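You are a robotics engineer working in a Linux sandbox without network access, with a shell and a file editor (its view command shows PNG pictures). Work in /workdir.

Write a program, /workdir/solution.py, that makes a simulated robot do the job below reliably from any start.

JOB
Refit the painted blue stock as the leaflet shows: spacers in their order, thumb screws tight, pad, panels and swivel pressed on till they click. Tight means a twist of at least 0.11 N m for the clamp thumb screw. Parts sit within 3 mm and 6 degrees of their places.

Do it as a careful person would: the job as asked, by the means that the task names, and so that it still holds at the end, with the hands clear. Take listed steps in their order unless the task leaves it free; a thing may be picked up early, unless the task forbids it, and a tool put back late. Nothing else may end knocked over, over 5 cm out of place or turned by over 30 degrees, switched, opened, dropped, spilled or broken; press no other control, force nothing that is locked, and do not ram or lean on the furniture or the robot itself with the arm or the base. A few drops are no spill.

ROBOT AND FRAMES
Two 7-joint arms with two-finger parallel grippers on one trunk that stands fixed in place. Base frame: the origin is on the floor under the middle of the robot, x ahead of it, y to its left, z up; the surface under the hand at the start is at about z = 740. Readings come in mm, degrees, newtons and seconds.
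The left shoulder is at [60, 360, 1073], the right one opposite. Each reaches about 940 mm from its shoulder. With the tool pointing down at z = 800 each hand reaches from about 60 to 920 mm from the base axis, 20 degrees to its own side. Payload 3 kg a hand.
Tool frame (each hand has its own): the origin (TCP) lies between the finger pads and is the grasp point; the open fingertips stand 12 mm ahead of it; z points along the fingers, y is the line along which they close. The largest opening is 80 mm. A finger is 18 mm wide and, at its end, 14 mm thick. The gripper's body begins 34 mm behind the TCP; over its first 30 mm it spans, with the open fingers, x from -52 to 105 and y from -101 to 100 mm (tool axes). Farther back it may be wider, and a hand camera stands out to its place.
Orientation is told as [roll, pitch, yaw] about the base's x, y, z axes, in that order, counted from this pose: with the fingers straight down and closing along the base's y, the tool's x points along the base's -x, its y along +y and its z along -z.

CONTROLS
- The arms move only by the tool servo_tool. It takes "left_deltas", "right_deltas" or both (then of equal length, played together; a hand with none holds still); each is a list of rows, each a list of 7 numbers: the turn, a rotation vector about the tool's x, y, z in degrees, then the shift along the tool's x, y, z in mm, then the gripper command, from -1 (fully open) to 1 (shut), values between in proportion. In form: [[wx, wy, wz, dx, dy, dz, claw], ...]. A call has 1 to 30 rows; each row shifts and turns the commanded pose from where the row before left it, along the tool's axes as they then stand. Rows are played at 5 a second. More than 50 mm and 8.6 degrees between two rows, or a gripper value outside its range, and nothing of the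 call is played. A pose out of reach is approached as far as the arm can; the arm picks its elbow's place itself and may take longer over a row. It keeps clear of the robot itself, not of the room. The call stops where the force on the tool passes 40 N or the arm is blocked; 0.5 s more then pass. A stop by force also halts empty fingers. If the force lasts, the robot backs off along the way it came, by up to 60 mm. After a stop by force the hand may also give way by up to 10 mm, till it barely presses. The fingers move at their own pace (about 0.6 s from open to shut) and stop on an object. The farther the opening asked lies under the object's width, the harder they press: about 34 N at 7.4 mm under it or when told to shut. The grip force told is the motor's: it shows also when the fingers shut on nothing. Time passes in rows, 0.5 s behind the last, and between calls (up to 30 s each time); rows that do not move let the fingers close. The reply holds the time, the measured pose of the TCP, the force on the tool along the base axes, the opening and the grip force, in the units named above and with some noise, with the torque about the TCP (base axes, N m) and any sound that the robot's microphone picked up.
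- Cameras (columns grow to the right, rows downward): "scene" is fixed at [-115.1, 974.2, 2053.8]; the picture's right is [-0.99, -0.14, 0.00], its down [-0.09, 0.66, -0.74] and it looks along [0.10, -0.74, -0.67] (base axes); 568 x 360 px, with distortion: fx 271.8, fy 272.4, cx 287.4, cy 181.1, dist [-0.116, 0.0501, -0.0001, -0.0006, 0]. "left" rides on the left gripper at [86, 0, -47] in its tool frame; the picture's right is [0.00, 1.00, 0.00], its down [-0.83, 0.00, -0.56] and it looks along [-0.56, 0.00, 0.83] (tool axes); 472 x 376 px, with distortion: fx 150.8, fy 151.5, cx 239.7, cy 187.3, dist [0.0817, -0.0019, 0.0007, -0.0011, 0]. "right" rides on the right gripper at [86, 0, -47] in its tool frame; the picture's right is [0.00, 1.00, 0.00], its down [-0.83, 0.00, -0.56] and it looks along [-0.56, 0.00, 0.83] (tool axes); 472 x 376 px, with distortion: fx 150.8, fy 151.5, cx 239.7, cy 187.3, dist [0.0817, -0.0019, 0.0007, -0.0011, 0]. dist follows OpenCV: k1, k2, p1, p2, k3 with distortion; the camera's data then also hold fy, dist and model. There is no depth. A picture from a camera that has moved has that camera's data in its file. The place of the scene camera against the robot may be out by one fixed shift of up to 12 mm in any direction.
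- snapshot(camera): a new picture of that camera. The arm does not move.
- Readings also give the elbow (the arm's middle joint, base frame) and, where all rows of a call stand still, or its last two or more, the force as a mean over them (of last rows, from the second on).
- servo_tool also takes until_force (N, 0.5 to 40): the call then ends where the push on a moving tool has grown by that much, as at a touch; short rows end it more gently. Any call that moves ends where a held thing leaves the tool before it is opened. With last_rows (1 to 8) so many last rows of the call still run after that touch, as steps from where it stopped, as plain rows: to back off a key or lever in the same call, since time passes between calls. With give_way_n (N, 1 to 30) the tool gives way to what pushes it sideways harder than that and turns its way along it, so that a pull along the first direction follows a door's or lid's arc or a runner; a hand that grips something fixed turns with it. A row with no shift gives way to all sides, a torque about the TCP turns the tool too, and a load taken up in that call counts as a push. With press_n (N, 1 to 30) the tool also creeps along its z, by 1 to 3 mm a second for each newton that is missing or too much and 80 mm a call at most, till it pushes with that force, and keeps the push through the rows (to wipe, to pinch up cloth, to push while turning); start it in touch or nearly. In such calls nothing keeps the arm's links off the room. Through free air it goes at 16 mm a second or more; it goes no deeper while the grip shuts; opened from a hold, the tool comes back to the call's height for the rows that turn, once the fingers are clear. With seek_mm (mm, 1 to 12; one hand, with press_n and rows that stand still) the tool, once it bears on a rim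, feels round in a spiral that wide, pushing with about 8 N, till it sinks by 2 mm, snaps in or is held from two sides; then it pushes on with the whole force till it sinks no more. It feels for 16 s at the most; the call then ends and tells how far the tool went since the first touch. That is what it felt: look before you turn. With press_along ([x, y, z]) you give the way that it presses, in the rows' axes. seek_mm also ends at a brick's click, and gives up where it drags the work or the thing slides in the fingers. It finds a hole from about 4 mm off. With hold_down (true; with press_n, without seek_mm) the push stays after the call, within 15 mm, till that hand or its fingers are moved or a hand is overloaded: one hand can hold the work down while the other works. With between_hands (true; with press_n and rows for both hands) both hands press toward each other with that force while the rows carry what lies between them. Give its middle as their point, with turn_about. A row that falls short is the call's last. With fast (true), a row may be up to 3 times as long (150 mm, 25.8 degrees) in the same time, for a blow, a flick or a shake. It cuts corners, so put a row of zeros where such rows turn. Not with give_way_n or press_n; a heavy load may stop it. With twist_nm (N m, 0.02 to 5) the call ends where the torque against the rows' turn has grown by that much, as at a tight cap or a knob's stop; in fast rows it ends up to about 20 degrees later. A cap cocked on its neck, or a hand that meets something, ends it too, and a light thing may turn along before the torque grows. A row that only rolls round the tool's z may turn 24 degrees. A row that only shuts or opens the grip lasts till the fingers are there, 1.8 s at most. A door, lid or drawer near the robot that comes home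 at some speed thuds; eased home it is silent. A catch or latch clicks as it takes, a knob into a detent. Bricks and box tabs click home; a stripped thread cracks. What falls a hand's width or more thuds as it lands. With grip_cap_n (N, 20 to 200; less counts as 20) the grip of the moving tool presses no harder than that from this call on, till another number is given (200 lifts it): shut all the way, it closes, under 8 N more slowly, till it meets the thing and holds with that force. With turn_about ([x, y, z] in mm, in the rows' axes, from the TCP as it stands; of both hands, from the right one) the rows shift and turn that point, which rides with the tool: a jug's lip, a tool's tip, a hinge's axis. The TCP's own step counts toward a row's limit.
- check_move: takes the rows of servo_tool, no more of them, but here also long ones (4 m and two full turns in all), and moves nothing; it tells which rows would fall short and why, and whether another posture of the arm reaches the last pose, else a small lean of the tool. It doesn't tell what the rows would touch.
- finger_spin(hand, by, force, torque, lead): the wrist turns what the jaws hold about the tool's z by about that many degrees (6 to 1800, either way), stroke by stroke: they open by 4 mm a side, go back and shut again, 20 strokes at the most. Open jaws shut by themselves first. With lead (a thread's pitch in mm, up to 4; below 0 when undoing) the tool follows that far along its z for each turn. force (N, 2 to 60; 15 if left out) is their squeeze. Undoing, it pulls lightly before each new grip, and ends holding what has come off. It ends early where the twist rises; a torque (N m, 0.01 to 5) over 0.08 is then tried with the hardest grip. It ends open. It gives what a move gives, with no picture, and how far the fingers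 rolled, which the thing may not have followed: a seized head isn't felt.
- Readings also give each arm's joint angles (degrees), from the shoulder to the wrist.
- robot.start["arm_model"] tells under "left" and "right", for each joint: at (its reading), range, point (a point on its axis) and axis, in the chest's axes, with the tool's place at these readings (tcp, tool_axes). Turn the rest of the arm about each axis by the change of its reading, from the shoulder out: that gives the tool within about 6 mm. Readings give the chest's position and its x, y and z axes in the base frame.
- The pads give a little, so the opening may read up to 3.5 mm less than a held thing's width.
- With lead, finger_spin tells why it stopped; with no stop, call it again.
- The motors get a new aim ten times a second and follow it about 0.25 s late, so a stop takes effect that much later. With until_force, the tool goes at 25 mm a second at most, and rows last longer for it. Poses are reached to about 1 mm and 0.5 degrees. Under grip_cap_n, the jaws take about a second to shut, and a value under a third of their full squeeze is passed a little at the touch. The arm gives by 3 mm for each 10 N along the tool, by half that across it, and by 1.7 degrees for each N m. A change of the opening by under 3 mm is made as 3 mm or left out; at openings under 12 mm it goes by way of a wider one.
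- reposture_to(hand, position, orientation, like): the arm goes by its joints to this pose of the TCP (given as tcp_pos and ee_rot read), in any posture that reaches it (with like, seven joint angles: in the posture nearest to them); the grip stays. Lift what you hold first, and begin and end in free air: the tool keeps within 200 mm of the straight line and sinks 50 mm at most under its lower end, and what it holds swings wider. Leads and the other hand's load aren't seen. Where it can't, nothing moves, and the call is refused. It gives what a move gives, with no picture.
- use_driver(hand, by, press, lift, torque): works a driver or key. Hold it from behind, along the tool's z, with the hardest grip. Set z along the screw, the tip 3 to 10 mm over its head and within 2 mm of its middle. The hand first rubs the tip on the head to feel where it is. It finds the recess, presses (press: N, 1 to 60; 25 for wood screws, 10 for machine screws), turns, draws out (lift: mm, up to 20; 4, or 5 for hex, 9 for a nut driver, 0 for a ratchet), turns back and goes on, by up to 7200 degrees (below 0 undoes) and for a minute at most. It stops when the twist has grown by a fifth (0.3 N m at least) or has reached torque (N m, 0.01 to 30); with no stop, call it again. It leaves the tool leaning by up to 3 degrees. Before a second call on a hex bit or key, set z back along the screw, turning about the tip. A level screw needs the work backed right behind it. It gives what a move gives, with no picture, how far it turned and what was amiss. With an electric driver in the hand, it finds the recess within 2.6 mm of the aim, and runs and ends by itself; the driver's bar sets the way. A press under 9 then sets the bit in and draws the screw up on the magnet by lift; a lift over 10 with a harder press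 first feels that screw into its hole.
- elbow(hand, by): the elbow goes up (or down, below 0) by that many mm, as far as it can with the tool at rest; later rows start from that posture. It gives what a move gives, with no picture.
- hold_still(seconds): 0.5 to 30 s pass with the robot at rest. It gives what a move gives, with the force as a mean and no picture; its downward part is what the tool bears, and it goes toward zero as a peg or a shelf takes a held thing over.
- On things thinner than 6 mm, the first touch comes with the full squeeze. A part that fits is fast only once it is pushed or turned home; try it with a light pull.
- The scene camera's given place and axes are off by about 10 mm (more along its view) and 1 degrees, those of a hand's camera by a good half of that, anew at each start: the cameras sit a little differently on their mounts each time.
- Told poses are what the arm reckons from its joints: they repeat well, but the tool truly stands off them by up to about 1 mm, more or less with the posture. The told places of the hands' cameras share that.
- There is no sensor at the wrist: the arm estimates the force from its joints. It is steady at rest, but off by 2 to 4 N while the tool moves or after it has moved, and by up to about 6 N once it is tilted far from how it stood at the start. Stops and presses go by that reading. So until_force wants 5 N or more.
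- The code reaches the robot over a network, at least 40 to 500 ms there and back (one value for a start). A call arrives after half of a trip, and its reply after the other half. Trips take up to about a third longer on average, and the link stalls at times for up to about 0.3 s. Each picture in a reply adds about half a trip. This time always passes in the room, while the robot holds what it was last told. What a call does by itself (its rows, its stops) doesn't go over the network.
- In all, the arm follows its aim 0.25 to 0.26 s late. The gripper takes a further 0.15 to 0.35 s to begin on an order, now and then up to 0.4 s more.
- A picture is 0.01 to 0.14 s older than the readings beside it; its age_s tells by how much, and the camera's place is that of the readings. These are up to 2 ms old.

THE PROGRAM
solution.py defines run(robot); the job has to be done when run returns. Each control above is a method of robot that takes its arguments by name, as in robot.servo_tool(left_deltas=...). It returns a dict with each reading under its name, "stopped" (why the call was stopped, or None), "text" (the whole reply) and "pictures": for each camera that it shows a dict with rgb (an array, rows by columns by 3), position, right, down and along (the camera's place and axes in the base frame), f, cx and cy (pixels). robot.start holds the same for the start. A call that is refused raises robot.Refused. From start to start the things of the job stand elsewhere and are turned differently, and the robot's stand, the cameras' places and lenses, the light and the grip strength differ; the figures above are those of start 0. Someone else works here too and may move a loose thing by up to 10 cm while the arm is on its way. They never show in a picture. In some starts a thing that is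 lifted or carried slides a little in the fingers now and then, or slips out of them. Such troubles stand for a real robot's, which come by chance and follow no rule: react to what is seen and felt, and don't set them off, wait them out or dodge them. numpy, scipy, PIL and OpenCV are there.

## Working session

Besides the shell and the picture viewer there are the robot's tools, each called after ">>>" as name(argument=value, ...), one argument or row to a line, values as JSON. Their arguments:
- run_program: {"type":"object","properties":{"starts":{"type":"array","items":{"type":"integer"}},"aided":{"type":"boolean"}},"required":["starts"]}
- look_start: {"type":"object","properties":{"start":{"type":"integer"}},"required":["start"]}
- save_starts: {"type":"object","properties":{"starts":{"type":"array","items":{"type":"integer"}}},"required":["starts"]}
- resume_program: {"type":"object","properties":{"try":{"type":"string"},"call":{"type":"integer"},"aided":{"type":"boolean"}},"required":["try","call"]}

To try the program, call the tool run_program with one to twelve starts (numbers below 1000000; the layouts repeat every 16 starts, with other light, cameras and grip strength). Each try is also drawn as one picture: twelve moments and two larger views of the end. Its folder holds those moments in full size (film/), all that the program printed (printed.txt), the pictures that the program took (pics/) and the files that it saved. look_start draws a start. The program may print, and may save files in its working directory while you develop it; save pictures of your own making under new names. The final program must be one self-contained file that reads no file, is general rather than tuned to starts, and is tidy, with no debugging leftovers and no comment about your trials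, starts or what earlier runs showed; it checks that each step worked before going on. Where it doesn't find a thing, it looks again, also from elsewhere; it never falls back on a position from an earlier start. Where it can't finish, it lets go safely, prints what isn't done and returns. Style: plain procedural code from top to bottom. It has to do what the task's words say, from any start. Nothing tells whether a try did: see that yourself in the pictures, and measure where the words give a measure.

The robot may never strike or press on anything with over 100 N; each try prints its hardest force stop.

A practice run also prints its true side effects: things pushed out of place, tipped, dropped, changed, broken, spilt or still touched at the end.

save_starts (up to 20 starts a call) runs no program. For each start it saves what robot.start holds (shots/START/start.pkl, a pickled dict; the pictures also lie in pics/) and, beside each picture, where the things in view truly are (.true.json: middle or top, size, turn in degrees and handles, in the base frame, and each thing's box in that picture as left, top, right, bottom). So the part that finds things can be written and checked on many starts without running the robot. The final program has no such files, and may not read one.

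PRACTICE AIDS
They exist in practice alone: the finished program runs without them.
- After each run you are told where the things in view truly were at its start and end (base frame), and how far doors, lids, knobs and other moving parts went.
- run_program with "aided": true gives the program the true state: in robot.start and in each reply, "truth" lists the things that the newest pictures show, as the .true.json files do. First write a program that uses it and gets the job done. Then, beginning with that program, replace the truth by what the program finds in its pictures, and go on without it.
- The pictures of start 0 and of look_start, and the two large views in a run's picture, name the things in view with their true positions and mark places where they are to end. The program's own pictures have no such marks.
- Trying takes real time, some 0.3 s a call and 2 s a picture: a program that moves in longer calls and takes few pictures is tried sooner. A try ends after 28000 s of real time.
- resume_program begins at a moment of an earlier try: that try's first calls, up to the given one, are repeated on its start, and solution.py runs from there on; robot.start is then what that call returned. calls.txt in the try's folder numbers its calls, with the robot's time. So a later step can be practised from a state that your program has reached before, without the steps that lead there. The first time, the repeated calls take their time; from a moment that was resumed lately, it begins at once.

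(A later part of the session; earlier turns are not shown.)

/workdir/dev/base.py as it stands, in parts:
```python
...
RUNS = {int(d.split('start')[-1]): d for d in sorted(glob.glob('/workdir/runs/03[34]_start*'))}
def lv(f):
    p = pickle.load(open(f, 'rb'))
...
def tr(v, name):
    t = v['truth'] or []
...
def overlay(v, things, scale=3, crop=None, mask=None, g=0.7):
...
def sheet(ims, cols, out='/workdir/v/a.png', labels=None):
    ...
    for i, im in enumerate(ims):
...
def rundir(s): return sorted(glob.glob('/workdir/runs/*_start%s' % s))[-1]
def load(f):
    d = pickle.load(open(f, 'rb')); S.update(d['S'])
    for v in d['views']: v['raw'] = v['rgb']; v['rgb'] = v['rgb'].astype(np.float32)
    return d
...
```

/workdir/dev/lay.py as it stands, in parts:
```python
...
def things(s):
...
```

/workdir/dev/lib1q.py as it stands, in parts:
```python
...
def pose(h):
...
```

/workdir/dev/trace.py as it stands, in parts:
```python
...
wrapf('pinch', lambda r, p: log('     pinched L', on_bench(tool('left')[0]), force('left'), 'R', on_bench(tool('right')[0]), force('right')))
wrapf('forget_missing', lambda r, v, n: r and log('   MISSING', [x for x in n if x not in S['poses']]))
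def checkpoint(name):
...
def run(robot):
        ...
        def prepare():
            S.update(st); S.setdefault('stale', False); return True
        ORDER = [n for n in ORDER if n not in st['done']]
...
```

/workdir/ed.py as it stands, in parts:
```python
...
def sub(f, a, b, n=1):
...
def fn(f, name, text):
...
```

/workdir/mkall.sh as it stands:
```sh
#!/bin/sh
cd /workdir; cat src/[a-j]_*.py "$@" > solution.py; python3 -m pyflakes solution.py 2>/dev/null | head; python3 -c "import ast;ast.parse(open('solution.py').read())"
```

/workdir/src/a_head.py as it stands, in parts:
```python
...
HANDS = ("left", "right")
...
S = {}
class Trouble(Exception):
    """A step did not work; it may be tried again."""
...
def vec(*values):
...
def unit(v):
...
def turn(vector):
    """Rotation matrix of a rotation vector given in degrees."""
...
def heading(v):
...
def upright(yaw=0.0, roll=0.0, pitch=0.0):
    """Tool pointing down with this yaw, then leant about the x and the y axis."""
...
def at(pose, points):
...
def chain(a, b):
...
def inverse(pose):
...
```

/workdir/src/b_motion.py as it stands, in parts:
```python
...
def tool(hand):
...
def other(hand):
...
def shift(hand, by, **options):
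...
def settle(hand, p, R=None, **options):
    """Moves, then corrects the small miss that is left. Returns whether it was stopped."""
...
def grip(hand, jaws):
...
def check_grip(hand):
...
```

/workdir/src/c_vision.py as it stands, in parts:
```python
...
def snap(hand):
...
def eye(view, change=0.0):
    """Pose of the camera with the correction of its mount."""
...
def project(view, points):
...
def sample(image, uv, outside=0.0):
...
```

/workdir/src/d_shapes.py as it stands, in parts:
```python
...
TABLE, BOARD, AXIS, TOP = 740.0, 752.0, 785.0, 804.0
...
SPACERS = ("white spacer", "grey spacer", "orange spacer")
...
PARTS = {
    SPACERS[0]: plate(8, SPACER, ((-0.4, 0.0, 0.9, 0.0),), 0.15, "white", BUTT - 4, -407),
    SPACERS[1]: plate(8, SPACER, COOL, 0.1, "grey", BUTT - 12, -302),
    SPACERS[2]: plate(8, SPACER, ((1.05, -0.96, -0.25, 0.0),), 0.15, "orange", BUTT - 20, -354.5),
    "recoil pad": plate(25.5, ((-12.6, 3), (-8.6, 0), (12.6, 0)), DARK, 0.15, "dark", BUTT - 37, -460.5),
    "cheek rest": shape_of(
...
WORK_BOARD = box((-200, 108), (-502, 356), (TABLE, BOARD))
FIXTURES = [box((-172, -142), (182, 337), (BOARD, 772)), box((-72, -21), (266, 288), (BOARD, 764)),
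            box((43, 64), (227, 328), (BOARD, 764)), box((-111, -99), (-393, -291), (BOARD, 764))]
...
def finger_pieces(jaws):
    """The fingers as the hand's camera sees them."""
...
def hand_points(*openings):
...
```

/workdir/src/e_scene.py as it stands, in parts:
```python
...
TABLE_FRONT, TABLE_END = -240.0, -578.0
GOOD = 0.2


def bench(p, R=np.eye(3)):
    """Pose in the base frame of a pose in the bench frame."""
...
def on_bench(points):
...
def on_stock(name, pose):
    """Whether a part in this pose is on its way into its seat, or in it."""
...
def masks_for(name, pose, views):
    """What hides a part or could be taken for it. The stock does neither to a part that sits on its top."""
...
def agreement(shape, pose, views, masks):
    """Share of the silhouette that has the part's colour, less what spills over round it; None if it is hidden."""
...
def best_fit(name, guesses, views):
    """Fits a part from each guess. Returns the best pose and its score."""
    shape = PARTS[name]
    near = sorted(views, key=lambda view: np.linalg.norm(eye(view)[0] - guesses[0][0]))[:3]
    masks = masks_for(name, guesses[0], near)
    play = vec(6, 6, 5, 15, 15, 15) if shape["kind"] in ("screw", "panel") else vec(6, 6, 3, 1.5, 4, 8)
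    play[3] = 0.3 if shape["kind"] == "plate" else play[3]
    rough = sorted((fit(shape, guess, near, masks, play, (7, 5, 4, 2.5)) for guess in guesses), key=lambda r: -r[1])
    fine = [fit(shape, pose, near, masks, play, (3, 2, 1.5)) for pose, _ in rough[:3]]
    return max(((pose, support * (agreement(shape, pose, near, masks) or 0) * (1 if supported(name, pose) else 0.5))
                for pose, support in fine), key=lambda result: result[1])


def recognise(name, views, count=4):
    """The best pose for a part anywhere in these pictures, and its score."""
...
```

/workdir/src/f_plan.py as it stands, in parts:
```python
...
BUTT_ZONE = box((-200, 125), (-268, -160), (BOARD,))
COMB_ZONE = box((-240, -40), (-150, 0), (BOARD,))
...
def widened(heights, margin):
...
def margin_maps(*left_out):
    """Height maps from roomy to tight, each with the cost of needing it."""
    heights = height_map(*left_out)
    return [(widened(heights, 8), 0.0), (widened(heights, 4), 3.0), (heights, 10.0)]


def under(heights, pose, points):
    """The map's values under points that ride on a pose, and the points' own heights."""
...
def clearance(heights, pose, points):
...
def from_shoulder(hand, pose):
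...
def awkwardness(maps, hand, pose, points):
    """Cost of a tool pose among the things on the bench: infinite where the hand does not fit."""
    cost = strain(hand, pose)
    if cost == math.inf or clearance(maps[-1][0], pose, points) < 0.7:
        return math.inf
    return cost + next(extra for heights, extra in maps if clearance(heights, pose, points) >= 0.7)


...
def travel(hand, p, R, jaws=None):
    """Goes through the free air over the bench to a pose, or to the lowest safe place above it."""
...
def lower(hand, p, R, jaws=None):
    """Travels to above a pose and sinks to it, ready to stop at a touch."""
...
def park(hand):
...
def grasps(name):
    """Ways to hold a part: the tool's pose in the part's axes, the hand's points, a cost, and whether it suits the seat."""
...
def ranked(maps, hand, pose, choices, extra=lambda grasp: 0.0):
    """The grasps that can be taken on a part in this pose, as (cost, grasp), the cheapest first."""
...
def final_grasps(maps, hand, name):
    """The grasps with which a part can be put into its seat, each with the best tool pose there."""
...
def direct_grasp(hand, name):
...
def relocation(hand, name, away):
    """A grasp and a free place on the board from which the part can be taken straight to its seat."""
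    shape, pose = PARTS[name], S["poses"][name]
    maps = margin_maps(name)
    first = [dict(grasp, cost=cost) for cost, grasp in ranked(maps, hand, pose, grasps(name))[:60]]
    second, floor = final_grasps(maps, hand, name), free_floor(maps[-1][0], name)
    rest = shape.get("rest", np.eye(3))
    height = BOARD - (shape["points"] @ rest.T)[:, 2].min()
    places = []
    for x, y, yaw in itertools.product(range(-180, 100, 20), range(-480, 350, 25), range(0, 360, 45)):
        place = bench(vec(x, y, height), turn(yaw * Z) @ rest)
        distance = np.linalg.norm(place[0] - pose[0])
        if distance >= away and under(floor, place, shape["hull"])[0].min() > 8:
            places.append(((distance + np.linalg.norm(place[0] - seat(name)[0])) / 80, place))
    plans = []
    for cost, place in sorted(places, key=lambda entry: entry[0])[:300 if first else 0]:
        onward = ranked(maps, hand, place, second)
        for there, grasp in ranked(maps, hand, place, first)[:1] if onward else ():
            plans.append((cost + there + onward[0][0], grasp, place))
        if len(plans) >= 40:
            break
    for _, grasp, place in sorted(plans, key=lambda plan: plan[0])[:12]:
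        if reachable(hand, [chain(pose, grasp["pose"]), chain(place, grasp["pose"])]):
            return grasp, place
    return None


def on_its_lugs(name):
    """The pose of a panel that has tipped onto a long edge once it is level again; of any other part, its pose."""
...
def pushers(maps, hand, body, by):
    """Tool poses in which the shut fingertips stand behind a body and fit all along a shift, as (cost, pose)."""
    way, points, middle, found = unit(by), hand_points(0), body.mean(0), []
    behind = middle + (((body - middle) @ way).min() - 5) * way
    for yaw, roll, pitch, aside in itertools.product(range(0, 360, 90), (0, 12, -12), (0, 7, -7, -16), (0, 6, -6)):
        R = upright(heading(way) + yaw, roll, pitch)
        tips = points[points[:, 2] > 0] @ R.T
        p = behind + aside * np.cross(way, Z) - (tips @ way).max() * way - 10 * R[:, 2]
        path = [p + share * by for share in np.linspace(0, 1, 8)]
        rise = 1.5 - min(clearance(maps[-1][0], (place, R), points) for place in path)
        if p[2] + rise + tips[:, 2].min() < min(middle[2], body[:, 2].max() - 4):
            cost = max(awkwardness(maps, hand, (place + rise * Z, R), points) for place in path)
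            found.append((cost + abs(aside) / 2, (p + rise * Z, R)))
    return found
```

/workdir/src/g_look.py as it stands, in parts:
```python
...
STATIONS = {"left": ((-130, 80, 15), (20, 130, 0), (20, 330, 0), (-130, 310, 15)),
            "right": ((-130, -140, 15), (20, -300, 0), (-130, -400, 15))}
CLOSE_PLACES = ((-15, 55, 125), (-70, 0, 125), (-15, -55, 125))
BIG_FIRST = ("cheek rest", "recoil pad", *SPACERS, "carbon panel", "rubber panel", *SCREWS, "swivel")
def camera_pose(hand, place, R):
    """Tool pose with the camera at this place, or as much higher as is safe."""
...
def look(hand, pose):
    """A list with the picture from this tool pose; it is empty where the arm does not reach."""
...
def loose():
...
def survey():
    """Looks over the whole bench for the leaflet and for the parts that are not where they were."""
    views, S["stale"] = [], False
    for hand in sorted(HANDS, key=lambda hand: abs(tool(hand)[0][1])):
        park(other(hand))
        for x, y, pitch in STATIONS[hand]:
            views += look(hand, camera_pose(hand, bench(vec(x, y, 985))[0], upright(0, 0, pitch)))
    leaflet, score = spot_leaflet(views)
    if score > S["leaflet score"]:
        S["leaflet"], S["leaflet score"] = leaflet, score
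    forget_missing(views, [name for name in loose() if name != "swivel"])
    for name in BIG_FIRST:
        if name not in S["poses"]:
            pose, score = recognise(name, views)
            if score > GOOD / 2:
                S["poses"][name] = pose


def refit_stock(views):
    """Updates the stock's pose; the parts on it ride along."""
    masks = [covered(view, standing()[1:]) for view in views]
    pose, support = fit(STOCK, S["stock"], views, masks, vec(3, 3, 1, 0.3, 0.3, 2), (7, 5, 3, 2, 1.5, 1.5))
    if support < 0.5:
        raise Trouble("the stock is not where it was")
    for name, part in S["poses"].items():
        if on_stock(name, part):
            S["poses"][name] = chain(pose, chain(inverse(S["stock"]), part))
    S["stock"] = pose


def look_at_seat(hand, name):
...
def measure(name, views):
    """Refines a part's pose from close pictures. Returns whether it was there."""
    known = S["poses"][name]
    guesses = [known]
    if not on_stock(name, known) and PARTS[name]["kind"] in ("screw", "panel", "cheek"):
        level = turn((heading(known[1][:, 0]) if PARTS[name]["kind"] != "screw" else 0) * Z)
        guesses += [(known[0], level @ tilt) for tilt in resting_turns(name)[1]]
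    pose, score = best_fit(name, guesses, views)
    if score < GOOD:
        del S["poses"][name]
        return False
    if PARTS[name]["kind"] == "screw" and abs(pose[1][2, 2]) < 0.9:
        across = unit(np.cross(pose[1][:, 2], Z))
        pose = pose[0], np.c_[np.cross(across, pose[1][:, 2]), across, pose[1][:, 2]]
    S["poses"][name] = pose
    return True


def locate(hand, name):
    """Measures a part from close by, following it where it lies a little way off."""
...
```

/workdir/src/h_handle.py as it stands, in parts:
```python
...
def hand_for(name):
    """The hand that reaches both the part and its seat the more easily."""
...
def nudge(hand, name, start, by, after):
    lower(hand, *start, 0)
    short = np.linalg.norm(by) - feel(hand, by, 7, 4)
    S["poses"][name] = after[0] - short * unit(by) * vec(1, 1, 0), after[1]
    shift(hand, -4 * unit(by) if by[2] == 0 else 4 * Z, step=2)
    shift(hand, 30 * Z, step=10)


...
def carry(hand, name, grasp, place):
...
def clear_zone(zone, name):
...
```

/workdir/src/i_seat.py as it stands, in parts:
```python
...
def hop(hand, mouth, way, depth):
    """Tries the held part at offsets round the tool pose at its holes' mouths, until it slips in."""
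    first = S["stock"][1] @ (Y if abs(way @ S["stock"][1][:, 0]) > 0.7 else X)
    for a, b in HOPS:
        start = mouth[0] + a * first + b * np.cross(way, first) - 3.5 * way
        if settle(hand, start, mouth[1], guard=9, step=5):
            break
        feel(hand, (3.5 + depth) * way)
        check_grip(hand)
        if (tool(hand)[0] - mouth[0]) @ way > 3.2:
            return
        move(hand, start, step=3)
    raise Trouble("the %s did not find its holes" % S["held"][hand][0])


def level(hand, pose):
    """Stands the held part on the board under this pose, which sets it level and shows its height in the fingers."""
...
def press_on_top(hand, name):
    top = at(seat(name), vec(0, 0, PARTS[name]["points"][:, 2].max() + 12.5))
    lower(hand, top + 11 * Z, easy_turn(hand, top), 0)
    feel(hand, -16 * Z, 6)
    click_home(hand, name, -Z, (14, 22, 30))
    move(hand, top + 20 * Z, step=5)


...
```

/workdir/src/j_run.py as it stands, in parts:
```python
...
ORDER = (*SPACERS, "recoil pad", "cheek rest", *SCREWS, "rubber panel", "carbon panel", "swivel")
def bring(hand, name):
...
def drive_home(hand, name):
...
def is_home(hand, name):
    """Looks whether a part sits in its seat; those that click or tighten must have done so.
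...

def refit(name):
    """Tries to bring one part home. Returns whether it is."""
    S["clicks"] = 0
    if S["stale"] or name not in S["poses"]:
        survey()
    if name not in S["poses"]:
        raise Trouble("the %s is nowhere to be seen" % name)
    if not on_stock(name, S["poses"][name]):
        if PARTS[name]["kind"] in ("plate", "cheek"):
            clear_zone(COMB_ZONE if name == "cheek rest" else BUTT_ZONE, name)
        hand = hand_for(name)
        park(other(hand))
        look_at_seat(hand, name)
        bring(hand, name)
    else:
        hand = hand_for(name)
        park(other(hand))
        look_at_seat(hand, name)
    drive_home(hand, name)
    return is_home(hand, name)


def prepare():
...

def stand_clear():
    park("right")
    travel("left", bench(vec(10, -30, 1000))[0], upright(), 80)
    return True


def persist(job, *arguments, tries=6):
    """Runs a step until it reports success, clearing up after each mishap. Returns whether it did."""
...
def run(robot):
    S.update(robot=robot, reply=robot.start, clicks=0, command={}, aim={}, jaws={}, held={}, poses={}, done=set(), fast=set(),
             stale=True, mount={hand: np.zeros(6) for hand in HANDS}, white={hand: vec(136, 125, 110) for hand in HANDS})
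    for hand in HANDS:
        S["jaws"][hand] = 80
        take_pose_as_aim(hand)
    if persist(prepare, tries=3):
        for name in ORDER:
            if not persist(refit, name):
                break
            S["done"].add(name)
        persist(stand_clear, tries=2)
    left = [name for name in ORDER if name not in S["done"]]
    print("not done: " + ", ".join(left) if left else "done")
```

```bash
cd /workdir && cat > /tmp/t.py <<'E'
exec(open('/workdir/dev/base.py').read())
d=load('/workdir/runs/048_start0/fit132.pkl')
name=d['name']; S['poses'][name]=pose=d['result'][0]
maps=margin_maps(name)
reachable=lambda h,p: True
g=direct_grasp('left',name)
tp=chain(pose,g['pose'])
print(on_bench(tp[0]), g['jaws'], [clearance(m,tp,g['points']) for m,_ in maps])
ims=[]
for v in d['views']:
    im=overlay(v,[(PARTS[name],pose),(dict(pieces=[at(S['bench'],f) for f in FIXTURES[:3]]),(np.zeros(3),np.eye(3))),(dict(pieces=finger_pieces(g['jaws'])[:1]+finger_pieces(g['jaws'])[1:2]),tp)],scale=3)
    c=project(v,pose[0][None])[0]*3
    ims.append(im.crop((int(c[0]-250),int(c[1]-250),int(c[0]+250),int(c[1]+250))))
sheet(ims,3)
E
python3 /tmp/t.py
```

```text
[-90.24 248.43 776.53] 70.5 [np.float64(-8.98208871438976), np.float64(-8.836461537741116), np.float64(0.8193677921631206)]
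```

View /workdir/v/a.png

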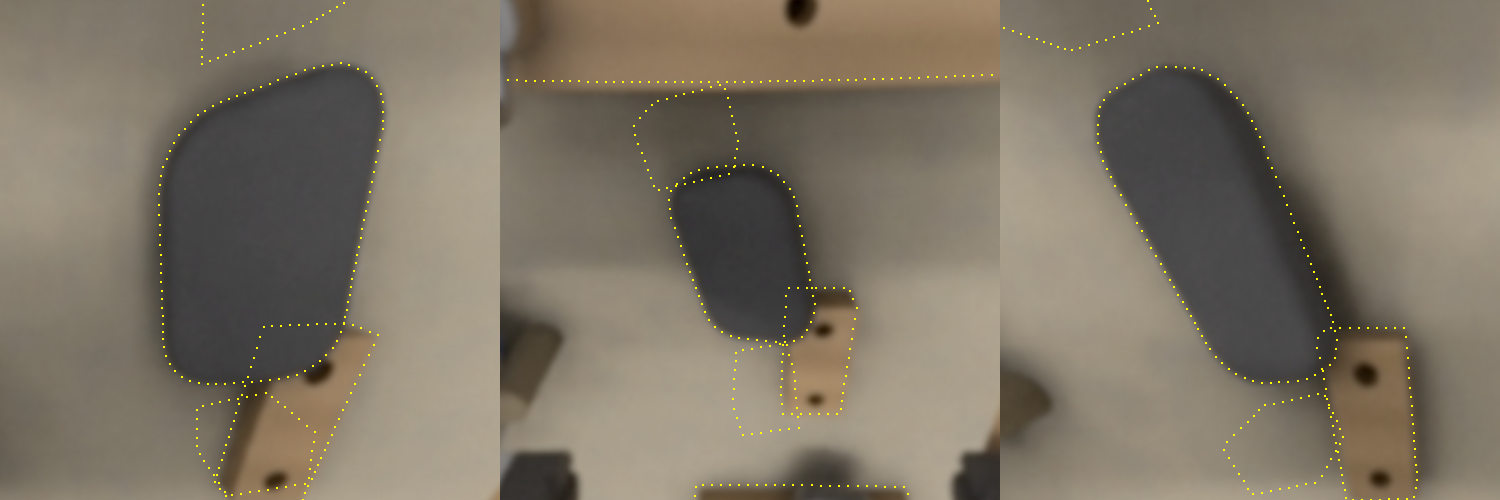

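```bash
cd /workdir && for s in 1 7 2 0; do echo == $s; awk '/PART carbon/{f=1} /PART swivel/{f=0} f' runs/048_start$s/log.txt | grep -E "press|heard|STOP" | cut -c1-170; done; echo; awk '$1>=254 && $1<=330' runs/048_start1/log.txt | cut -c1-200 | head -24
```

```text
== 1
 963  1422      press left 14 at [ 27.  -46.5 826.7] F [-4.  -0.6 14.2]
 964  1423      press left 22 at [ 27.  -46.5 826.6] F [-6.5 -0.2 21.4]
 965  1423       heard: snap
 965  1424      press left 30 at [ 26.7 -46.5 825.5] F [-8.  -1.2 28.5]
 966  1424       STOP stopped in row 2 (left hand): the force on the tool passed its limit at 40 N (the readings are from after the stop); the commanded pose is now the m
== 7
 855  1444      press left 14 at [ 24.2 -47.7 827. ] F [-7.5  0.8 13.5]
 856  1445      press left 22 at [ 24.3 -47.8 826.9] F [-10.7   1.   22.2]
 857  1445       heard: snap
 857  1445       STOP stopped in row 3 (left hand): the force on the tool passed its limit at 40 N (the readings are from after the stop); the commanded pose is now the m
 857  1447      press left 30 at [ 25.  -47.8 825.9] F [-1.6 -2.2  3.5]
== 2
 909  1537      press left 14 at [ 23.6 -47.1 826.1] F [-0.8  1.6 14.3]
 910  1538      press left 22 at [ 23.7 -47.4 825.9] F [-4.4  3.2 22.1]
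 911  1538       heard: snap
 911  1540      press left 30 at [ 23.5 -47.2 824.9] F [-9.7  6.6 29.8]
== 0
1109  1663      press left 14 at [ 23.  -47.9 826.1] F [-5.7  3.  14.5]
1110  1664      press left 22 at [ 23.1 -47.9 826. ] F [-8.7  4.6 21.3]
1111  1664       heard: snap
1111  1666      press left 30 at [ 23.1 -47.7 825. ] F [-12.    6.6  29.2]

 254   295    stock [ -1.7   1.5 784.7] yaw -0.0 err [-0.8  0.6 -0.3] yaw 0.0
 254   295    fit grey spacer score 0.57 at [   0.6 -178.5  783.2] yaw 0.2 tilt 0.5 | err [-0.9 -0.4 -0.8] true yaw 0.0 tilt 90 pics [43]
 254   295   home grey spacer
 254   295 PART orange spacer real 176
 266   303    stock [ -1.5   1.4 784.7] yaw -0.1 err [-0.7  0.5 -0.3] yaw 0.0
 278   311    fit orange spacer score 0.62 at [   7.8 -355.4  771.8] yaw -0.2 tilt 2.2 | err [-1.  -0.3  0.8] true yaw 0.0 tilt 90 pics [49]
 279   311   pick right orange spacer cost 10.0 lean [-2.2 -0.1] yaw -0 at [ 0.  0. 20.] cant 0
 287   321    picked w 7.0
 295   333      feel right [ -0.  -0. -21.] went 13.4 at [   0.5 -213.5  791.8] F [ 0.7 -0.4  1.3] stop
 296   334      press right 12 at [   0.8 -212.8  791.5] F [-2.7 -2.2 11.1]
 298   335       STOP stopped in row 3 (right hand): the held thing left the tool; the commanded pose is now the measured one
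 298   337 TROUBLE <run_path>.Trouble: the orange spacer did not find its holes ['f', 'refit', 'bring', 'bring_spacer', 'slide_in', 'hop']
 300   340 PART orange spacer real 202
 300   340   survey
 329   364    leaflet [138. -60.   0.] -0.1 score 0.62
```

```bash
cd /workdir && python3 dev/lay.py; sed -n 5,30p runs/048_start8/log.txt | cut -c1-190
```

```text
0 [630.  20.] leaf  cheek (-117,-419,771 y156 t0) scr (-63,433,765 y56 t90) (-102,109,765 y-60 t90) car (115,350,764 y167 t6) rub (-46,326,763 y107 t25)
1 [530. 120.] leaf (283,16,873 y-89 t0) cheek (-113,-164,771 y140 t0) scr (-172,122,749 y-129 t67) (-56,-6,765 y-51 t90) car (107,382,764 y-179 t0) rub (-86,219,762 y69 t0)
2 [580.  70.] leaf  cheek (-114,-305,771 y93 t0) scr (159,208,765 y-77 t90) (-121,122,765 y-54 t90) car (100,350,764 y-90 t0) rub (37,322,762 y-178 t25)
3 [580. -30.] leaf  cheek (-122,-375,771 y-170 t0) scr (186,216,749 y-37 t67) (-103,84,766 y89 t90) car (175,130,748 y-87 t29) rub (-17,397,762 y-144 t0)
4 [530. 120.] leaf (314,-12,873 y-87 t0) cheek (-117,-119,771 y151 t0) scr (-17,302,766 y-32 t90) (-29,382,766 y-54 t90) car (168,328,755 y47 t23) rub (-161,166,756 y52 t28)
5 [630.  70.] leaf  cheek (-107,-73,771 y88 t0) scr (-138,429,766 y-131 t90) (-57,314,762 y-104 t66) car (67,285,760 y167 t0) rub (165,252,750 y-1 t25)
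6 [580. 120.] leaf  cheek (-115,-116,771 y-140 t0) scr (33,290,765 y114 t90) (-121,163,765 y-36 t90) car (160,310,755 y-118 t23) rub (-168,338,750 y168 t25)
7 [630.  20.] leaf  cheek (-91,29,771 y92 t0) scr (137,269,765 y-115 t90) (-127,204,765 y75 t90) car (139,360,757 y-49 t15) rub (-71,387,762 y-12 t0)
8 [480. 120.] leaf (325,59,873 y-101 t0) cheek (-113,-169,771 y85 t0) scr (-109,238,765 y-6 t90) (-144,94,765 y-55 t90) car (57,382,764 y-140 t0) rub (-159,158,756 y91 t23)
9 [630. -30.] leaf  cheek (-127,-249,771 y-100 t0) scr (17,443,753 y-7 t90) (-160,65,754 y132 t93) car (150,310,755 y31 t15) rub (-148,423,757 y-21 t20)
10 [630.  70.] leaf  cheek (-125,-112,771 y41 t0) scr (-153,405,765 y-105 t90) (-51,36,765 y53 t90) car (159,331,755 y-163 t11) rub (-76,182,762 y21 t0)
11 [530. -30.] leaf  cheek (-98,-406,771 y103 t0) scr (-4,277,765 y147 t90) (-49,373,761 y156 t67) car (-115,174,760 y-77 t0) rub (132,349,763 y-47 t25)
12 [580.  70.] leaf (331,-22,873 y-93 t0) cheek (-110,-98,771 y66 t0) scr (-45,281,766 y-147 t90) (-72,188,766 y-112 t90) car (163,361,755 y129 t23) rub (52,333,762 y132 t0)
13 [580.  70.] leaf (338,-40,873 y-88 t0) cheek (-111,-408,771 y114 t0) scr (36,379,765 y-62 t90) (-63,88,765 y10 t90) car (149,365,756 y-177 t12) rub (-98,188,762 y125 t0)
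14 [530. -30.] leaf (312,-19,873 y-89 t0) cheek (-111,52,771 y163 t0) scr (1,298,765 y119 t90) (160,371,765 y-45 t90) car (100,350,764 y-90 t0) rub (-34,386,762 y88 t0)
15 [580.  20.] leaf (328,-3,873 y-84 t0) cheek (-100,-11,771 y118 t0) scr (12,280,766 y-168 t90) (-76,328,766 y-15 t90) car (166,356,755 y41 t23) rub (-96,142,762 y160 t0)
  54    56 PART white spacer real 23
  54    56   survey
  83    84    leaflet [186.   8.   0.] -11.9 score 0.61
  83    84    far cheek rest score 0.51 at [-135.6 -244.7  770.1] yaw 174.7 tilt 0.9 | err [ 0.1 -0.2 -0.5] true yaw 85.0 tilt 0 pics [14]
  83    84    far cheek rest score 0.51 at [-135.6 -244.7  770.1] yaw 174.7 tilt 0.9 | err [ 0.1 -0.2 -0.5] true yaw 85.0 tilt 0 pics [14]
  83    84    far carbon panel score 0.57 at [ 11.2 308.7 764.2] yaw -49.8 tilt 4.9 | err [0.4 0.2 0.8] true yaw -140.0 tilt 0 pics [14]
  83    84    far carbon panel score 0.11 at [-192.8   47.3  778.6] yaw -7.3 tilt 48.0 | err [-202.8 -261.4   15. ] true yaw -140.0 tilt 0 pics [14]
  83    84    far rubber panel score 0.67 at [-204.    85.8  753. ] yaw -2.2 tilt 22.9 | err [ 0.7  0.6 -1. ] true yaw 91.0 tilt 23 pics [14]
  83    84    far first thumb screw score 0.44 at [-198.    31.3  765.2] yaw 51.7 tilt 88.1 | err [-0.   0.3 -0.2] true yaw -55.0 tilt 90 pics [14]
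  83    84    far first thumb screw score 0.55 at [-167.6  166.5  766.9] yaw -129.8 tilt 87.5 | err [0.2 0.4 1.3] true yaw -6.0 tilt 90 pics [14]
  83    84    far first thumb screw score 0.17 at [228.7 167.2 761.3] yaw 167.6 tilt 70.6 | err [394.6  -2.3  -7.8] true yaw -6.0 tilt 90 pics [14]
  83    84    far second thumb screw score 0.44 at [-198.    31.3  765.2] yaw 51.7 tilt 88.1 | err [-0.   0.3 -0.2] true yaw -55.0 tilt 90 pics [14]
  83    84    far second thumb screw score 0.17 at [228.7 167.2 761.3] yaw 167.6 tilt 70.6 | err [394.6  -2.3  -7.8] true yaw -6.0 tilt 90 pics [14]
  96   106    fit cheek rest score 0.43 at [-136.  -244.   770.3] yaw 174.9 tilt 3.3 | err [-0.3  0.4  0.7] true yaw 85.0 tilt 0 pics [21]
  97   106   carry cheek rest to [-120. -105.  771.] yaw -180
  97   106   pick left cheek rest cost 0.3 lean [0.4 3.3] yaw -95 at [0.8 0.  4. ] cant 0
 102   113       heard: thud
 102   115    picked w 31.2
 105   119    inhand cheek rest shift [-0.4 -0.  -1.6] turn [-0.9 -0.8  0.7] w 31.2 at [-120.5 -105.5  838.9] yaw 89.2 tilt 1.3 | err [-0.4  0.2  0.7] true yaw 0.0 tilt 2 pic 25
 109   127      feel left [ -0.  -0. -21.] went 14.8 at [-119.8 -104.3  773.6] F [1.  0.4 0.3] stop
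 125   148    stock [ -0.7  -1.5 785.2] yaw -0.3 err [-0.  -1.   0.2] yaw 0.0
 137   156    fit white spacer score 0.26 at [   7.6 -407.8  771. ] yaw -0.1 tilt 0.1 | err [-0.1 -0.4  0. ] true yaw 0.0 tilt 90 pics [29]
 138   156   pick right white spacer cost 10.0 lean [ 0.  -0.1] yaw -0 at [ 0.  0. 20.] cant 0
 144   163    picked w 7.1
 149   172      feel right [ -0.  -0. -21.] went 15.0 at [  -0.3 -216.7  790.7] F [-2.7  0.7 -1.4] stop
 150   174      press right 12 at [   0.1 -216.2  790.6] F [-6.3 -2.6 11.9]
```

```bash
cd /workdir && ls runs/048_start8/pics | head -5; cat > /tmp/t.py <<'E'
exec(open('/workdir/dev/base.py').read())
import os,json
import dev.lay as lay
E
cat > /tmp/t.py <<'E'
exec(open('/workdir/dev/base.py').read())
import os,json
sys.path.insert(0,'/workdir/dev'); import lay
for s in (8,9,0,10,13,15):
    T=lay.things(s); B=np.array([t for t in T if t['name']=='beige work board'][0]['centre'])*[1,1,0]+[46,73,0]
    print(s,'t0',[(np.array(t['centre'])-B).round(1).tolist() for t in T if 'screw' in t['name']])
    fs=sorted(glob.glob(RUNS[s]+'/*.pkl'),key=os.path.getmtime)
    last=None
    for f in fs:
        try: v=lv(f)
        except Exception as e: continue
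        x=[(np.array(t['centre'])-B).round(1).tolist()+[t['yaw']] for t in tr(v,'screw')]
        if x!=last and len(x)==2: print('   ',v['name'],x); last=x
E
python3 /tmp/t.py
```

```text
000_left.json
000_left.png
000_right.json
000_right.png
000_scene.json
8 t0 [[-155.0, 165.0, 765.0], [-190.0, 21.0, 765.0]]
    cal_left0 [[-155.0, 165.0, 765.0, -6.0], [-190.0, 21.0, 765.0, -55.0]]
9 t0 [[-29.0, 370.0, 753.0], [-206.0, -8.0, 754.0]]
    cal_left0 [[-29.0, 370.0, 753.0, -7.0], [-206.0, -8.0, 754.0, 132.0]]
0 t0 [[-109.0, 360.0, 765.0], [-148.0, 36.0, 765.0]]Traceback (most recent call last):
  File "/tmp/t.py", line 7, in <module>
    fs=sorted(glob.glob(RUNS[s]+'/*.pkl'),key=os.path.getmtime)
                        ~~~~^^^
KeyError: 0
```

```bash
cd /workdir && cat > /tmp/t.py <<'E'
import pickle,glob,sys,os,numpy as np
sys.path.insert(0,'/workdir/dev'); import lay
for d in sorted(glob.glob('/workdir/runs/04[58]_start*')):
    s=int(d.split('start')[-1])
    T=lay.things(s); B=np.array([t for t in T if t['name']=='beige work board'][0]['centre'])*[1,1,0]+[46,73,0]
    print(d[-11:],'t0',sorted((np.array(t['centre'])-B).round().astype(int).tolist()+[t['tilt']] for t in T if 'screw' in t['name']))
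    last=None
    for f in sorted(glob.glob(d+'/fit*.pkl')):
        p=pickle.load(open(f,'rb'))
        x=sorted((np.array(t['centre'])-B).round().astype(int).tolist()+[t['tilt']] for t in p['truth'] if 'screw' in t['name'] and t['centre'][2]<790)
        if x and x!=last: print('      %4d'%p['S']['reply']['time_s'],x); last=x
E
python3 /tmp/t.py
```

```text
/045_start1 t0 [[-218, 49, 749, 67], [-102, -79, 765, 90]]
       112 [[-218, 49, 749, 67], [-102, -79, 765, 90]]
       207 [[-218, 49, 749, 67], [-103, -80, 766, 90]]
/045_start2 t0 [[-167, 49, 765, 90], [113, 135, 765, 90]]
       147 [[-167, 49, 765, 90]]
       218 [[-165, 48, 766, 90], [181, 131, 754, 90]]
       240 [[-165, 48, 766, 90]]
       304 [[-165, 49, 766, 90], [181, 131, 754, 90]]
       327 [[-165, 49, 766, 90]]
       393 [[-165, 49, 766, 90], [181, 131, 754, 90]]
       415 [[-165, 49, 766, 90]]
       544 [[-165, 49, 766, 90], [181, 131, 754, 90]]
       621 [[-165, 49, 766, 90]]
       663 [[-165, 49, 766, 90], [181, 131, 754, 90]]
       844 [[-163, 48, 766, 90], [181, 131, 754, 90]]
       907 [[-148, 45, 761, 67], [181, 131, 754, 90]]
      1152 [[181, 131, 754, 90]]
/045_start3 t0 [[-149, 11, 766, 90], [140, 143, 749, 67]]
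       183 [[140, 143, 749, 67]]
       527 [[-149, 11, 766, 90], [140, 143, 749, 67]]
       589 [[-127, 50, 761, 67]]
       776 [[-118, 49, 762, 66], [140, 143, 749, 67]]
       998 [[140, 143, 749, 67]]
/045_start4 t0 [[-75, 309, 766, 90], [-63, 229, 766, 90]]
       676 [[-74, 309, 766, 90], [-62, 229, 766, 90]]
       736 [[5, 233, 761, 67]]
       980 [[-74, 309, 766, 90]]
/045_start5 t0 [[-184, 356, 766, 90], [-103, 241, 762, 66]]
       112 [[-184, 356, 766, 90], [-103, 241, 762, 66]]
       646 [[-184, 356, 766, 90], [-102, 241, 762, 66]]
       863 [[-184, 356, 766, 90]]
/045_start6 t0 [[-167, 90, 765, 90], [-13, 217, 765, 90]]
       116 [[-167, 90, 765, 90], [-13, 217, 765, 90]]
       167 [[-166, 91, 766, 90], [-11, 218, 766, 90]]
       220 [[-166, 92, 766, 90], [-11, 218, 766, 90]]
       651 [[-164, 91, 766, 90], [-10, 218, 766, 90]]
       702 [[-170, 88, 762, 66], [-10, 218, 766, 90]]
       917 [[-10, 218, 766, 90]]
      1003 [[-152, 39, 761, 67]]
/048_start0 t0 [[-148, 36, 765, 90], [-109, 360, 765, 90]]
       131 [[-148, 36, 765, 90], [-109, 360, 765, 90]]
       194 [[-146, 37, 766, 90], [-107, 359, 766, 90]]
       441 [[-146, 38, 766, 90], [-107, 359, 766, 90]]
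       876 [[-128, 41, 761, 67], [-107, 359, 766, 90]]
      1098 [[-107, 359, 766, 90]]
      1182 [[-132, 131, 762, 66]]
/048_start1 t0 [[-218, 49, 749, 67], [-102, -79, 765, 90]]
       109 [[-218, 49, 749, 67], [-102, -79, 765, 90]]
       166 [[-218, 49, 749, 67], [-103, -80, 766, 90]]
       606 [[-218, 49, 749, 67], [-103, -79, 766, 90]]
       675 [[-218, 49, 749, 67], [-148, -179, 761, 67]]
       768 [[-218, 49, 749, 67], [-148, -179, 762, 66]]
       987 [[-218, 49, 749, 67]]
      1062 [[-179, 56, 765, 90]]
048_start10 t0 [[-199, 332, 765, 90], [-97, -37, 765, 90]]
       110 [[-199, 332, 765, 90]]
       158 [[-197, 331, 766, 90], [-95, -38, 766, 90]]
       215 [[-197, 331, 766, 90]]
       267 [[-197, 332, 766, 90], [-95, -38, 766, 90]]
       276 [[-197, 332, 766, 90]]
       284 [[-197, 332, 766, 90], [-95, -38, 766, 90]]
/048_start2 t0 [[-167, 49, 765, 90], [113, 135, 765, 90]]
       146 [[-167, 49, 765, 90]]
       213 [[-165, 48, 766, 90], [190, 128, 749, 67]]
       233 [[-165, 48, 766, 90]]
       299 [[-165, 48, 766, 90], [190, 128, 749, 67]]
       322 [[-165, 48, 766, 90]]
       385 [[-165, 48, 766, 90], [190, 128, 749, 67]]
       407 [[-165, 48, 766, 90]]
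       546 [[-165, 48, 766, 90], [190, 128, 749, 67]]
       619 [[-165, 48, 766, 90]]
       663 [[-165, 48, 766, 90], [190, 128, 749, 67]]
      1068 [[190, 128, 749, 67]]
      1157 [[-105, -180, 762, 66]]
/048_start3 t0 [[-149, 11, 766, 90], [140, 143, 749, 67]]
       185 [[140, 143, 749, 67]]
       525 [[-149, 11, 766, 90], [140, 143, 749, 67]]
       589 [[-128, 46, 762, 66]]
       707 [[-128, 46, 762, 66], [140, 143, 749, 67]]
       937 [[140, 143, 749, 67]]
      1015 [[-104, 44, 765, 90]]
/048_start7 t0 [[-173, 131, 765, 90], [91, 196, 765, 90]]
       136 [[-173, 131, 765, 90], [91, 196, 765, 90]]
       199 [[-175, 131, 766, 90], [89, 197, 766, 90]]
       362 [[-175, 132, 766, 90], [89, 197, 766, 90]]
       998 [[89, 197, 766, 90]]
      1053 [[6, 249, 762, 66]]
/048_start8 t0 [[-190, 21, 765, 90], [-155, 165, 765, 90]]
       106 [[-190, 21, 765, 90], [-155, 165, 765, 90]]
       156 [[-604, 1075, 14, 90], [-155, 167, 766, 90]]
/048_start9 t0 [[-206, -8, 754, 93], [-29, 370, 753, 90]]
       117 [[-206, -8, 754, 93], [-29, 370, 753, 90]]
```

```bash
cd /workdir && cp -r src src_c7 && cat > /tmp/e.py <<'E'
import sys; sys.path.insert(0,'/workdir')
from ed import *
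# B
sub('e', '''    play = vec(6, 6, 5, 15, 15, 15) if shape["kind"] in ("screw", "panel") else vec(6, 6, 3, 1.5, 4, 8)
    play[3] = 0.3 if shape["kind"] == "plate" else play[3]
''', '''    play = PLAY["on the rods" if name in SPACERS and on_stock(name, guesses[0]) else shape["kind"]]
''')
sub('e', '''GOOD = 0.2
''', '''GOOD = 0.2
PLAY = {"screw": vec(6, 6, 5, 15, 15, 15), "panel": vec(6, 6, 5, 15, 15, 15), "cheek": vec(6, 6, 3, 1.5, 4, 8),
        "swivel": vec(6, 6, 3, 1.5, 4, 8), "plate": vec(6, 6, 3, 0.3, 4, 8), "on the rods": vec(0.2, 6, 0.2, 0.1, 0.1, 0.3)}
''')
# C
fn('g', 'forget_missing', '''
def shows(view, name):
    """Whether a picture shows most of a part's place from well above."""
    pose = S["poses"][name]
    sight = eye(view)[0] - pose[0]
    uv = project(view, at(pose, PARTS[name]["pieces"][0]))
    return np.linalg.norm(sight) < 1.5 * sight[2] and np.mean(sample(masks_for(name, pose, [view])[0], uv, 1) == 0) > 0.6


def forget_missing(views, names):
    """Forgets the places of parts that these pictures show to be gone. Returns whether there were any."""
    gone = []
    for name in names:
        pose, near = S["poses"][name], [view for view in views if shows(view, name)]
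        if near and name != "swivel" and not on_stock(name, pose):
            share = agreement(PARTS[name], pose, near, masks_for(name, pose, near))
            gone += [name] * (share is not None and share < 0.08)
    for name in gone:
        del S["poses"][name]
    return bool(gone)
''')
sub('g', '''    forget_missing(views, [name for name in loose() if name != "swivel"])
''', '''    forget_missing(views, loose())
''')
sub('g', '''    refit_stock(views)
    if forget_missing(views, [name for name in loose() if PARTS[name]["kind"] not in ("swivel", "plate")]):
        raise Trouble("a part has been moved")
    return views
''', '''    refit_stock(views)
    return views
''')
sub('g', '''    views, S["stale"] = [], False
    for hand in sorted(HANDS, key=lambda hand: abs(tool(hand)[0][1])):
        park(other(hand))
        for x, y, pitch in STATIONS[hand]:
            views += look(hand, camera_pose(hand, bench(vec(x, y, 985))[0], upright(0, 0, pitch)))
''', '''    views, aside = [], STATION_SHIFTS[S["surveys"] % len(STATION_SHIFTS)]
    S["surveys"] += 1
    S["stale"] = False
    for hand in sorted(HANDS, key=lambda hand: abs(tool(hand)[0][1])):
        park(other(hand))
        for x, y, pitch in STATIONS[hand]:
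            views += look(hand, camera_pose(hand, bench(vec(x, y, 985) + aside)[0], upright(0, 0, pitch)))
''')
sub('g', '''CLOSE_PLACES =''', '''STATION_SHIFTS = ((0, 0, 0), (-30, 60, -35), (25, -60, -35))
CLOSE_PLACES =''')
sub('g', '''    pose, score = best_fit(name, guesses, views)
    if score < GOOD:
''', '''    pose, score = best_fit(name, guesses, views)
    if score < 2 * GOOD and not on_stock(name, known) and name != "swivel":
        pose, score = max((pose, score), recognise(name, views), key=lambda result: result[1])
    if score < GOOD:
''')
fn('j', 'refit', '''
def refit(name):
    """Tries to bring one part home. Returns whether it is."""
    S["clicks"] = 0
    surveyed = S["stale"] or name not in S["poses"]
    if surveyed:
        survey()
    if name not in S["poses"]:
        raise Trouble("the %s is nowhere to be seen" % name)
    begun = on_stock(name, S["poses"][name])
    if not begun and PARTS[name]["kind"] in ("plate", "cheek"):
        clear_zone(COMB_ZONE if name == "cheek rest" else BUTT_ZONE, name)
    hand = hand_for(name)
    park(other(hand))
    views = look_at_seat(hand, name)
    if not surveyed and forget_missing(views, loose()):
        raise Trouble("a part has been moved")
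    if not begun:
        bring(hand, name)
    drive_home(hand, name)
    return is_home(hand, name)
''')
sub('j', '''stale=True, mount''', '''surveys=0, bumps=[], stale=True, mount''')
sub('j', '''def stand_clear():''', '''def secure_screws():
    """Takes thumb screws off the very edge of the board, from which the least jolt would roll them."""
    if S["stale"]:
        survey()
    for name in sorted((name for name in SCREWS if name in S["poses"]), key=lambda name: on_bench(S["poses"][name][0])[0]):
        place = on_bench(S["poses"][name][0])
        if place[2] > BOARD + 7 and min(*(place - WORK_BOARD.min(0))[:2], *(WORK_BOARD.max(0) - place)[:2]) < 12:
            hand = hand_for(name)
            park(other(hand))
            locate(hand, name)
            plan = relocation(hand, name, 0.0)
            if plan:
                carry(hand, name, *plan)
    return True


def stand_clear():''')
sub('j', '''        for name in ORDER:
            if not persist(refit''', '''        persist(secure_screws, tries=3)
        for name in ORDER:
            if not persist(refit''')
# D
sub('f', '''second, floor = final_grasps(maps, hand, name), free_floor''', '''second, floor = final_grasps(margin_maps(*loose()), hand, name), free_floor''')
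sub('f', 'range(-180, 100, 20), range(-480, 350, 25)', 'range(-160, 81, 20), range(-455, 321, 25)')
sub('f', '''tips = points[points[:, 2] > 0] @ R.T''', '''tips = points[points[:, 2] > 14.5 - np.ptp(body[:, 2])] @ R.T''')
sub('f', '''(widened(heights, 4), 3.0), (heights, 10.0)]''', '''(widened(heights, 4), 3.0), (widened(heights, 2), 7.0), (heights, 14.0)]''')
sub('f', '''    return cost + next(extra''', '''    cost += 12 * sum(np.linalg.norm(pose[0] - bump) < 6 for bump in S["bumps"])
    return cost + next(extra''')
fn('h', 'pick', '''
def approach(hand, name, p, R, jaws):
    """Lowers the fingers beside a loose part, after a last look whether it is still there."""
    travel(hand, p, R, jaws)
    if forget_missing([snap(hand)], [name]):
        raise Trouble("the %s has been moved" % name)
    if settle(hand, p, R, guard=9, step=5) and tool(hand)[0][2] > p[2] + 2:
        S["bumps"].append(p)
        raise Trouble("the fingers met something beside the %s" % name)


def pick(hand, name, grasp):
    approach(hand, name, *chain(S["poses"][name], grasp["pose"]), grasp["jaws"])
    width = grip(hand, 0)
    if abs(width - grasp["width"]) > 3.5:
        grip(hand, grasp["jaws"])
        raise Trouble("the %s was not gripped well" % name)
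    S["held"][hand] = [name, inverse(grasp["pose"]), width, S["poses"].pop(name)]
    if shift(hand, 12 * Z, step=4):
        check_grip(hand)
        raise Trouble("the %s did not come up" % name)
''')
sub('h', '''    lower(hand, *start, 0)
    short''', '''    approach(hand, name, *start, 0)
    short''')
# G, H
sub('i', '''        if settle(hand, start, mouth[1], guard=9, step=5):
            break
''', '''        if settle(hand, start, mouth[1], guard=9, step=5):
            check_grip(hand)
            break
''')
sub('i', '(14, 22, 30)', '(14, 22, 26, 30)')
E
python3 /tmp/e.py && ./mkall.sh dev/trace.py; sed -i "s/^def load(f):/def load(f):\n    S.update(bumps=[], surveys=0)/" dev/base.py; sed -i "s/S.setdefault('stale', False); return True/S.setdefault('stale', False); return True/" dev/trace.py; python3 dev/plan1.py 048_start3/fit139; awk '$1>=864 && $1<=900' runs/048_start3/log.txt | cut -c1-220
```

```text
048_start3/fit139 [129.13  57.27 747.23] [0.45 0.03 0.89] left [626.3   43.41   0.  ] 3796
   push None 4.5 s
   left direct None | reloc None 1.4 6.7 s
 864  1380    stock [  2.9   1.2 784.4] yaw -0.7 err [ 1.2  0.6 -0.6] yaw -1.0
 864  1380    fit rubber panel score 0.74 at [ 27.9  99.4 803.5] yaw -1.2 tilt 1.3 | err [ 0.2  0.8 -0.4] true yaw 89.0 tilt 0 pics [133]
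 864  1380   home rubber panel
 864  1380 PART carbon panel real 795
 876  1390    stock [  2.4   0.8 784.3] yaw -0.8 err [ 0.7  0.2 -0.7] yaw -1.0
 890  1401    fit carbon panel score 0.54 at [129.1  57.3 747.2] yaw 3.1 tilt 27.1 | err [ 0.7  0.6 -0.2] true yaw -87.0 tilt 29 pics [139]
 890  1401 TROUBLE <run_path>.Trouble: the carbon panel cannot be gripped for its seat ['f', 'refit', 'bring', 'drop_in', 'fetch']
 892  1410 PART carbon panel real 817
 892  1410   survey
```

```bash
cd /workdir && cat > /tmp/t.py <<'E'
exec(open('/workdir/dev/base.py').read())
d=load('/workdir/runs/048_start3/fit139.pkl')
name=d['name']; S['poses'][name]=pose=d['result'][0]
print('leaflet',on_bench(S['leaflet'][0]),heading(S['leaflet'][1][:,0]), {k:on_bench(v[0]).round() for k,v in S['poses'].items() if k not in S['done']})
hand='left'
shape, (p, R), level = PARTS[name], S["poses"][name], on_its_lugs(name)
maps=margin_maps(name)
allowed = np.maximum(*under(maps[1][0], (p, R), shape["hull"]))
for angle in range(0,360,15):
    out=[]
    for length in range(10,260,10):
        by = S["bench"][1] @ turn(angle * Z) @ X * length
        if (under(maps[-1][0], (p + by, R), shape["hull"])[0] > allowed).any(): break
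        on=ranked(maps[:2], hand, (level[0] + by, level[1]), grasps(name)[::3])
        if on:
            pu=pushers(maps, hand, at((p, R), shape["pieces"][0]), by+10*unit(by))
            out.append((length,len(on),len(pu),min([c for c,_ in pu],default=None)))
    print(angle,length,out[:4])
sheet([overlay(v,[(PARTS[name],pose)],scale=1) for v in d['views']],3)
E
python3 /tmp/t.py
```

```text
leaflet [ 170. -108.    0.] 2.9782339038510033 {'swivel': array([-157.,  203.,  780.]), 'carbon panel': array([129.,  57., 747.])}
0 20 []
15 20 []
30 20 []
45 30 []
60 30 []
75 60 []
90 250 [(70, 1, 3, inf), (80, 3, 3, inf), (90, 6, 0, None), (100, 6, 0, None)]
105 20 []
120 10 []
135 10 []
150 10 []
165 10 []
180 10 []
195 10 []
210 10 []
225 10 []
240 10 []
255 20 []
270 250 []
285 80 []
300 40 []
315 30 []
330 20 []
345 20 []
```

View /workdir/v/a.png

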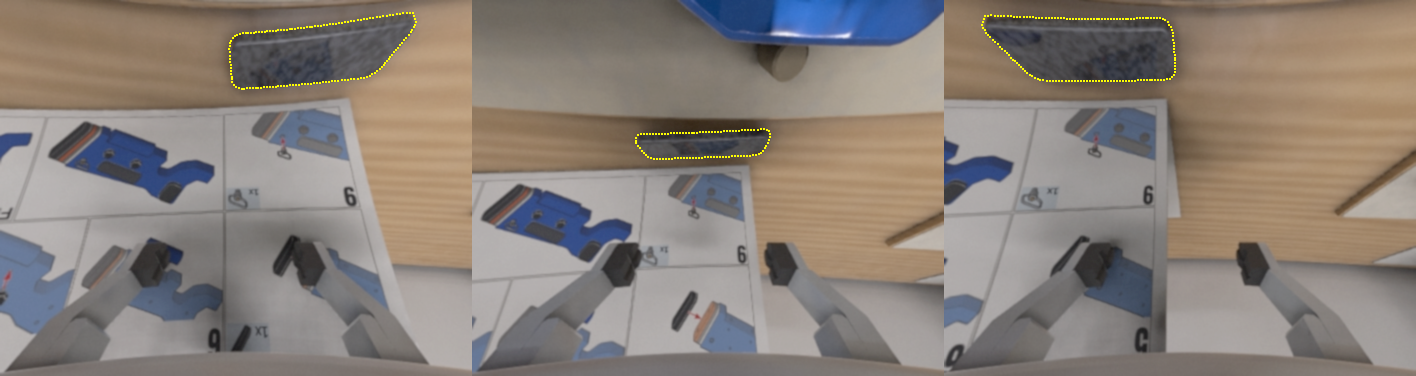

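```bash
cd /workdir && cat > /tmp/t.py <<'E'
exec(open('/workdir/dev/base.py').read())
d=load('/workdir/runs/048_start3/fit139.pkl')
name=d['name']; S['poses'][name]=pose=d['result'][0]
hand='left'
shape, (p, R0), level = PARTS[name], S["poses"][name], on_its_lugs(name)
maps=margin_maps(name)
body=at((p, R0), shape["pieces"][0]); by=S['bench'][1]@Y*100
way, points, middle, found = unit(by), hand_points(0), body.mean(0), []
behind = middle + (((body - middle) @ way).min() - 5) * way
print(middle, body[:,2].max())
for yaw, roll, pitch in itertools.product((-15,0,15), (0, -6,-12,-16), (0, 7, 11,15,19)):
    R = upright(yaw, roll, pitch)
    tips = points[points[:, 2] > 0] @ R.T
    p = behind - (tips @ way).max() * way - 10 * R[:, 2]
    path = [p + share * by for share in np.linspace(0, 1, 8)]
    rise = 1.5 - min(clearance(maps[-1][0], (place, R), points) for place in path)
    z=p[2] + rise + tips[:, 2].min()
    if z<757: print(yaw,roll,pitch,'tip %.1f reach %.0f'%(z,np.linalg.norm(from_shoulder(hand,(p+rise*Z,R)))))
E
python3 /tmp/t.py; ./mkall.sh dev/trace.py
```

```text
[758.56 100.82 753.31] 762.1576270701253
-15 0 11 tip 756.4 reach 819
0 0 11 tip 753.9 reach 818
0 0 15 tip 750.2 reach 833
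0 -6 11 tip 754.6 reach 809
0 -12 11 tip 755.9 reach 800
15 0 7 tip 748.6 reach 806
15 0 11 tip 754.2 reach 819
15 -6 11 tip 752.4 reach 810
15 -12 11 tip 751.1 reach 801
15 -16 11 tip 750.5 reach 796
```

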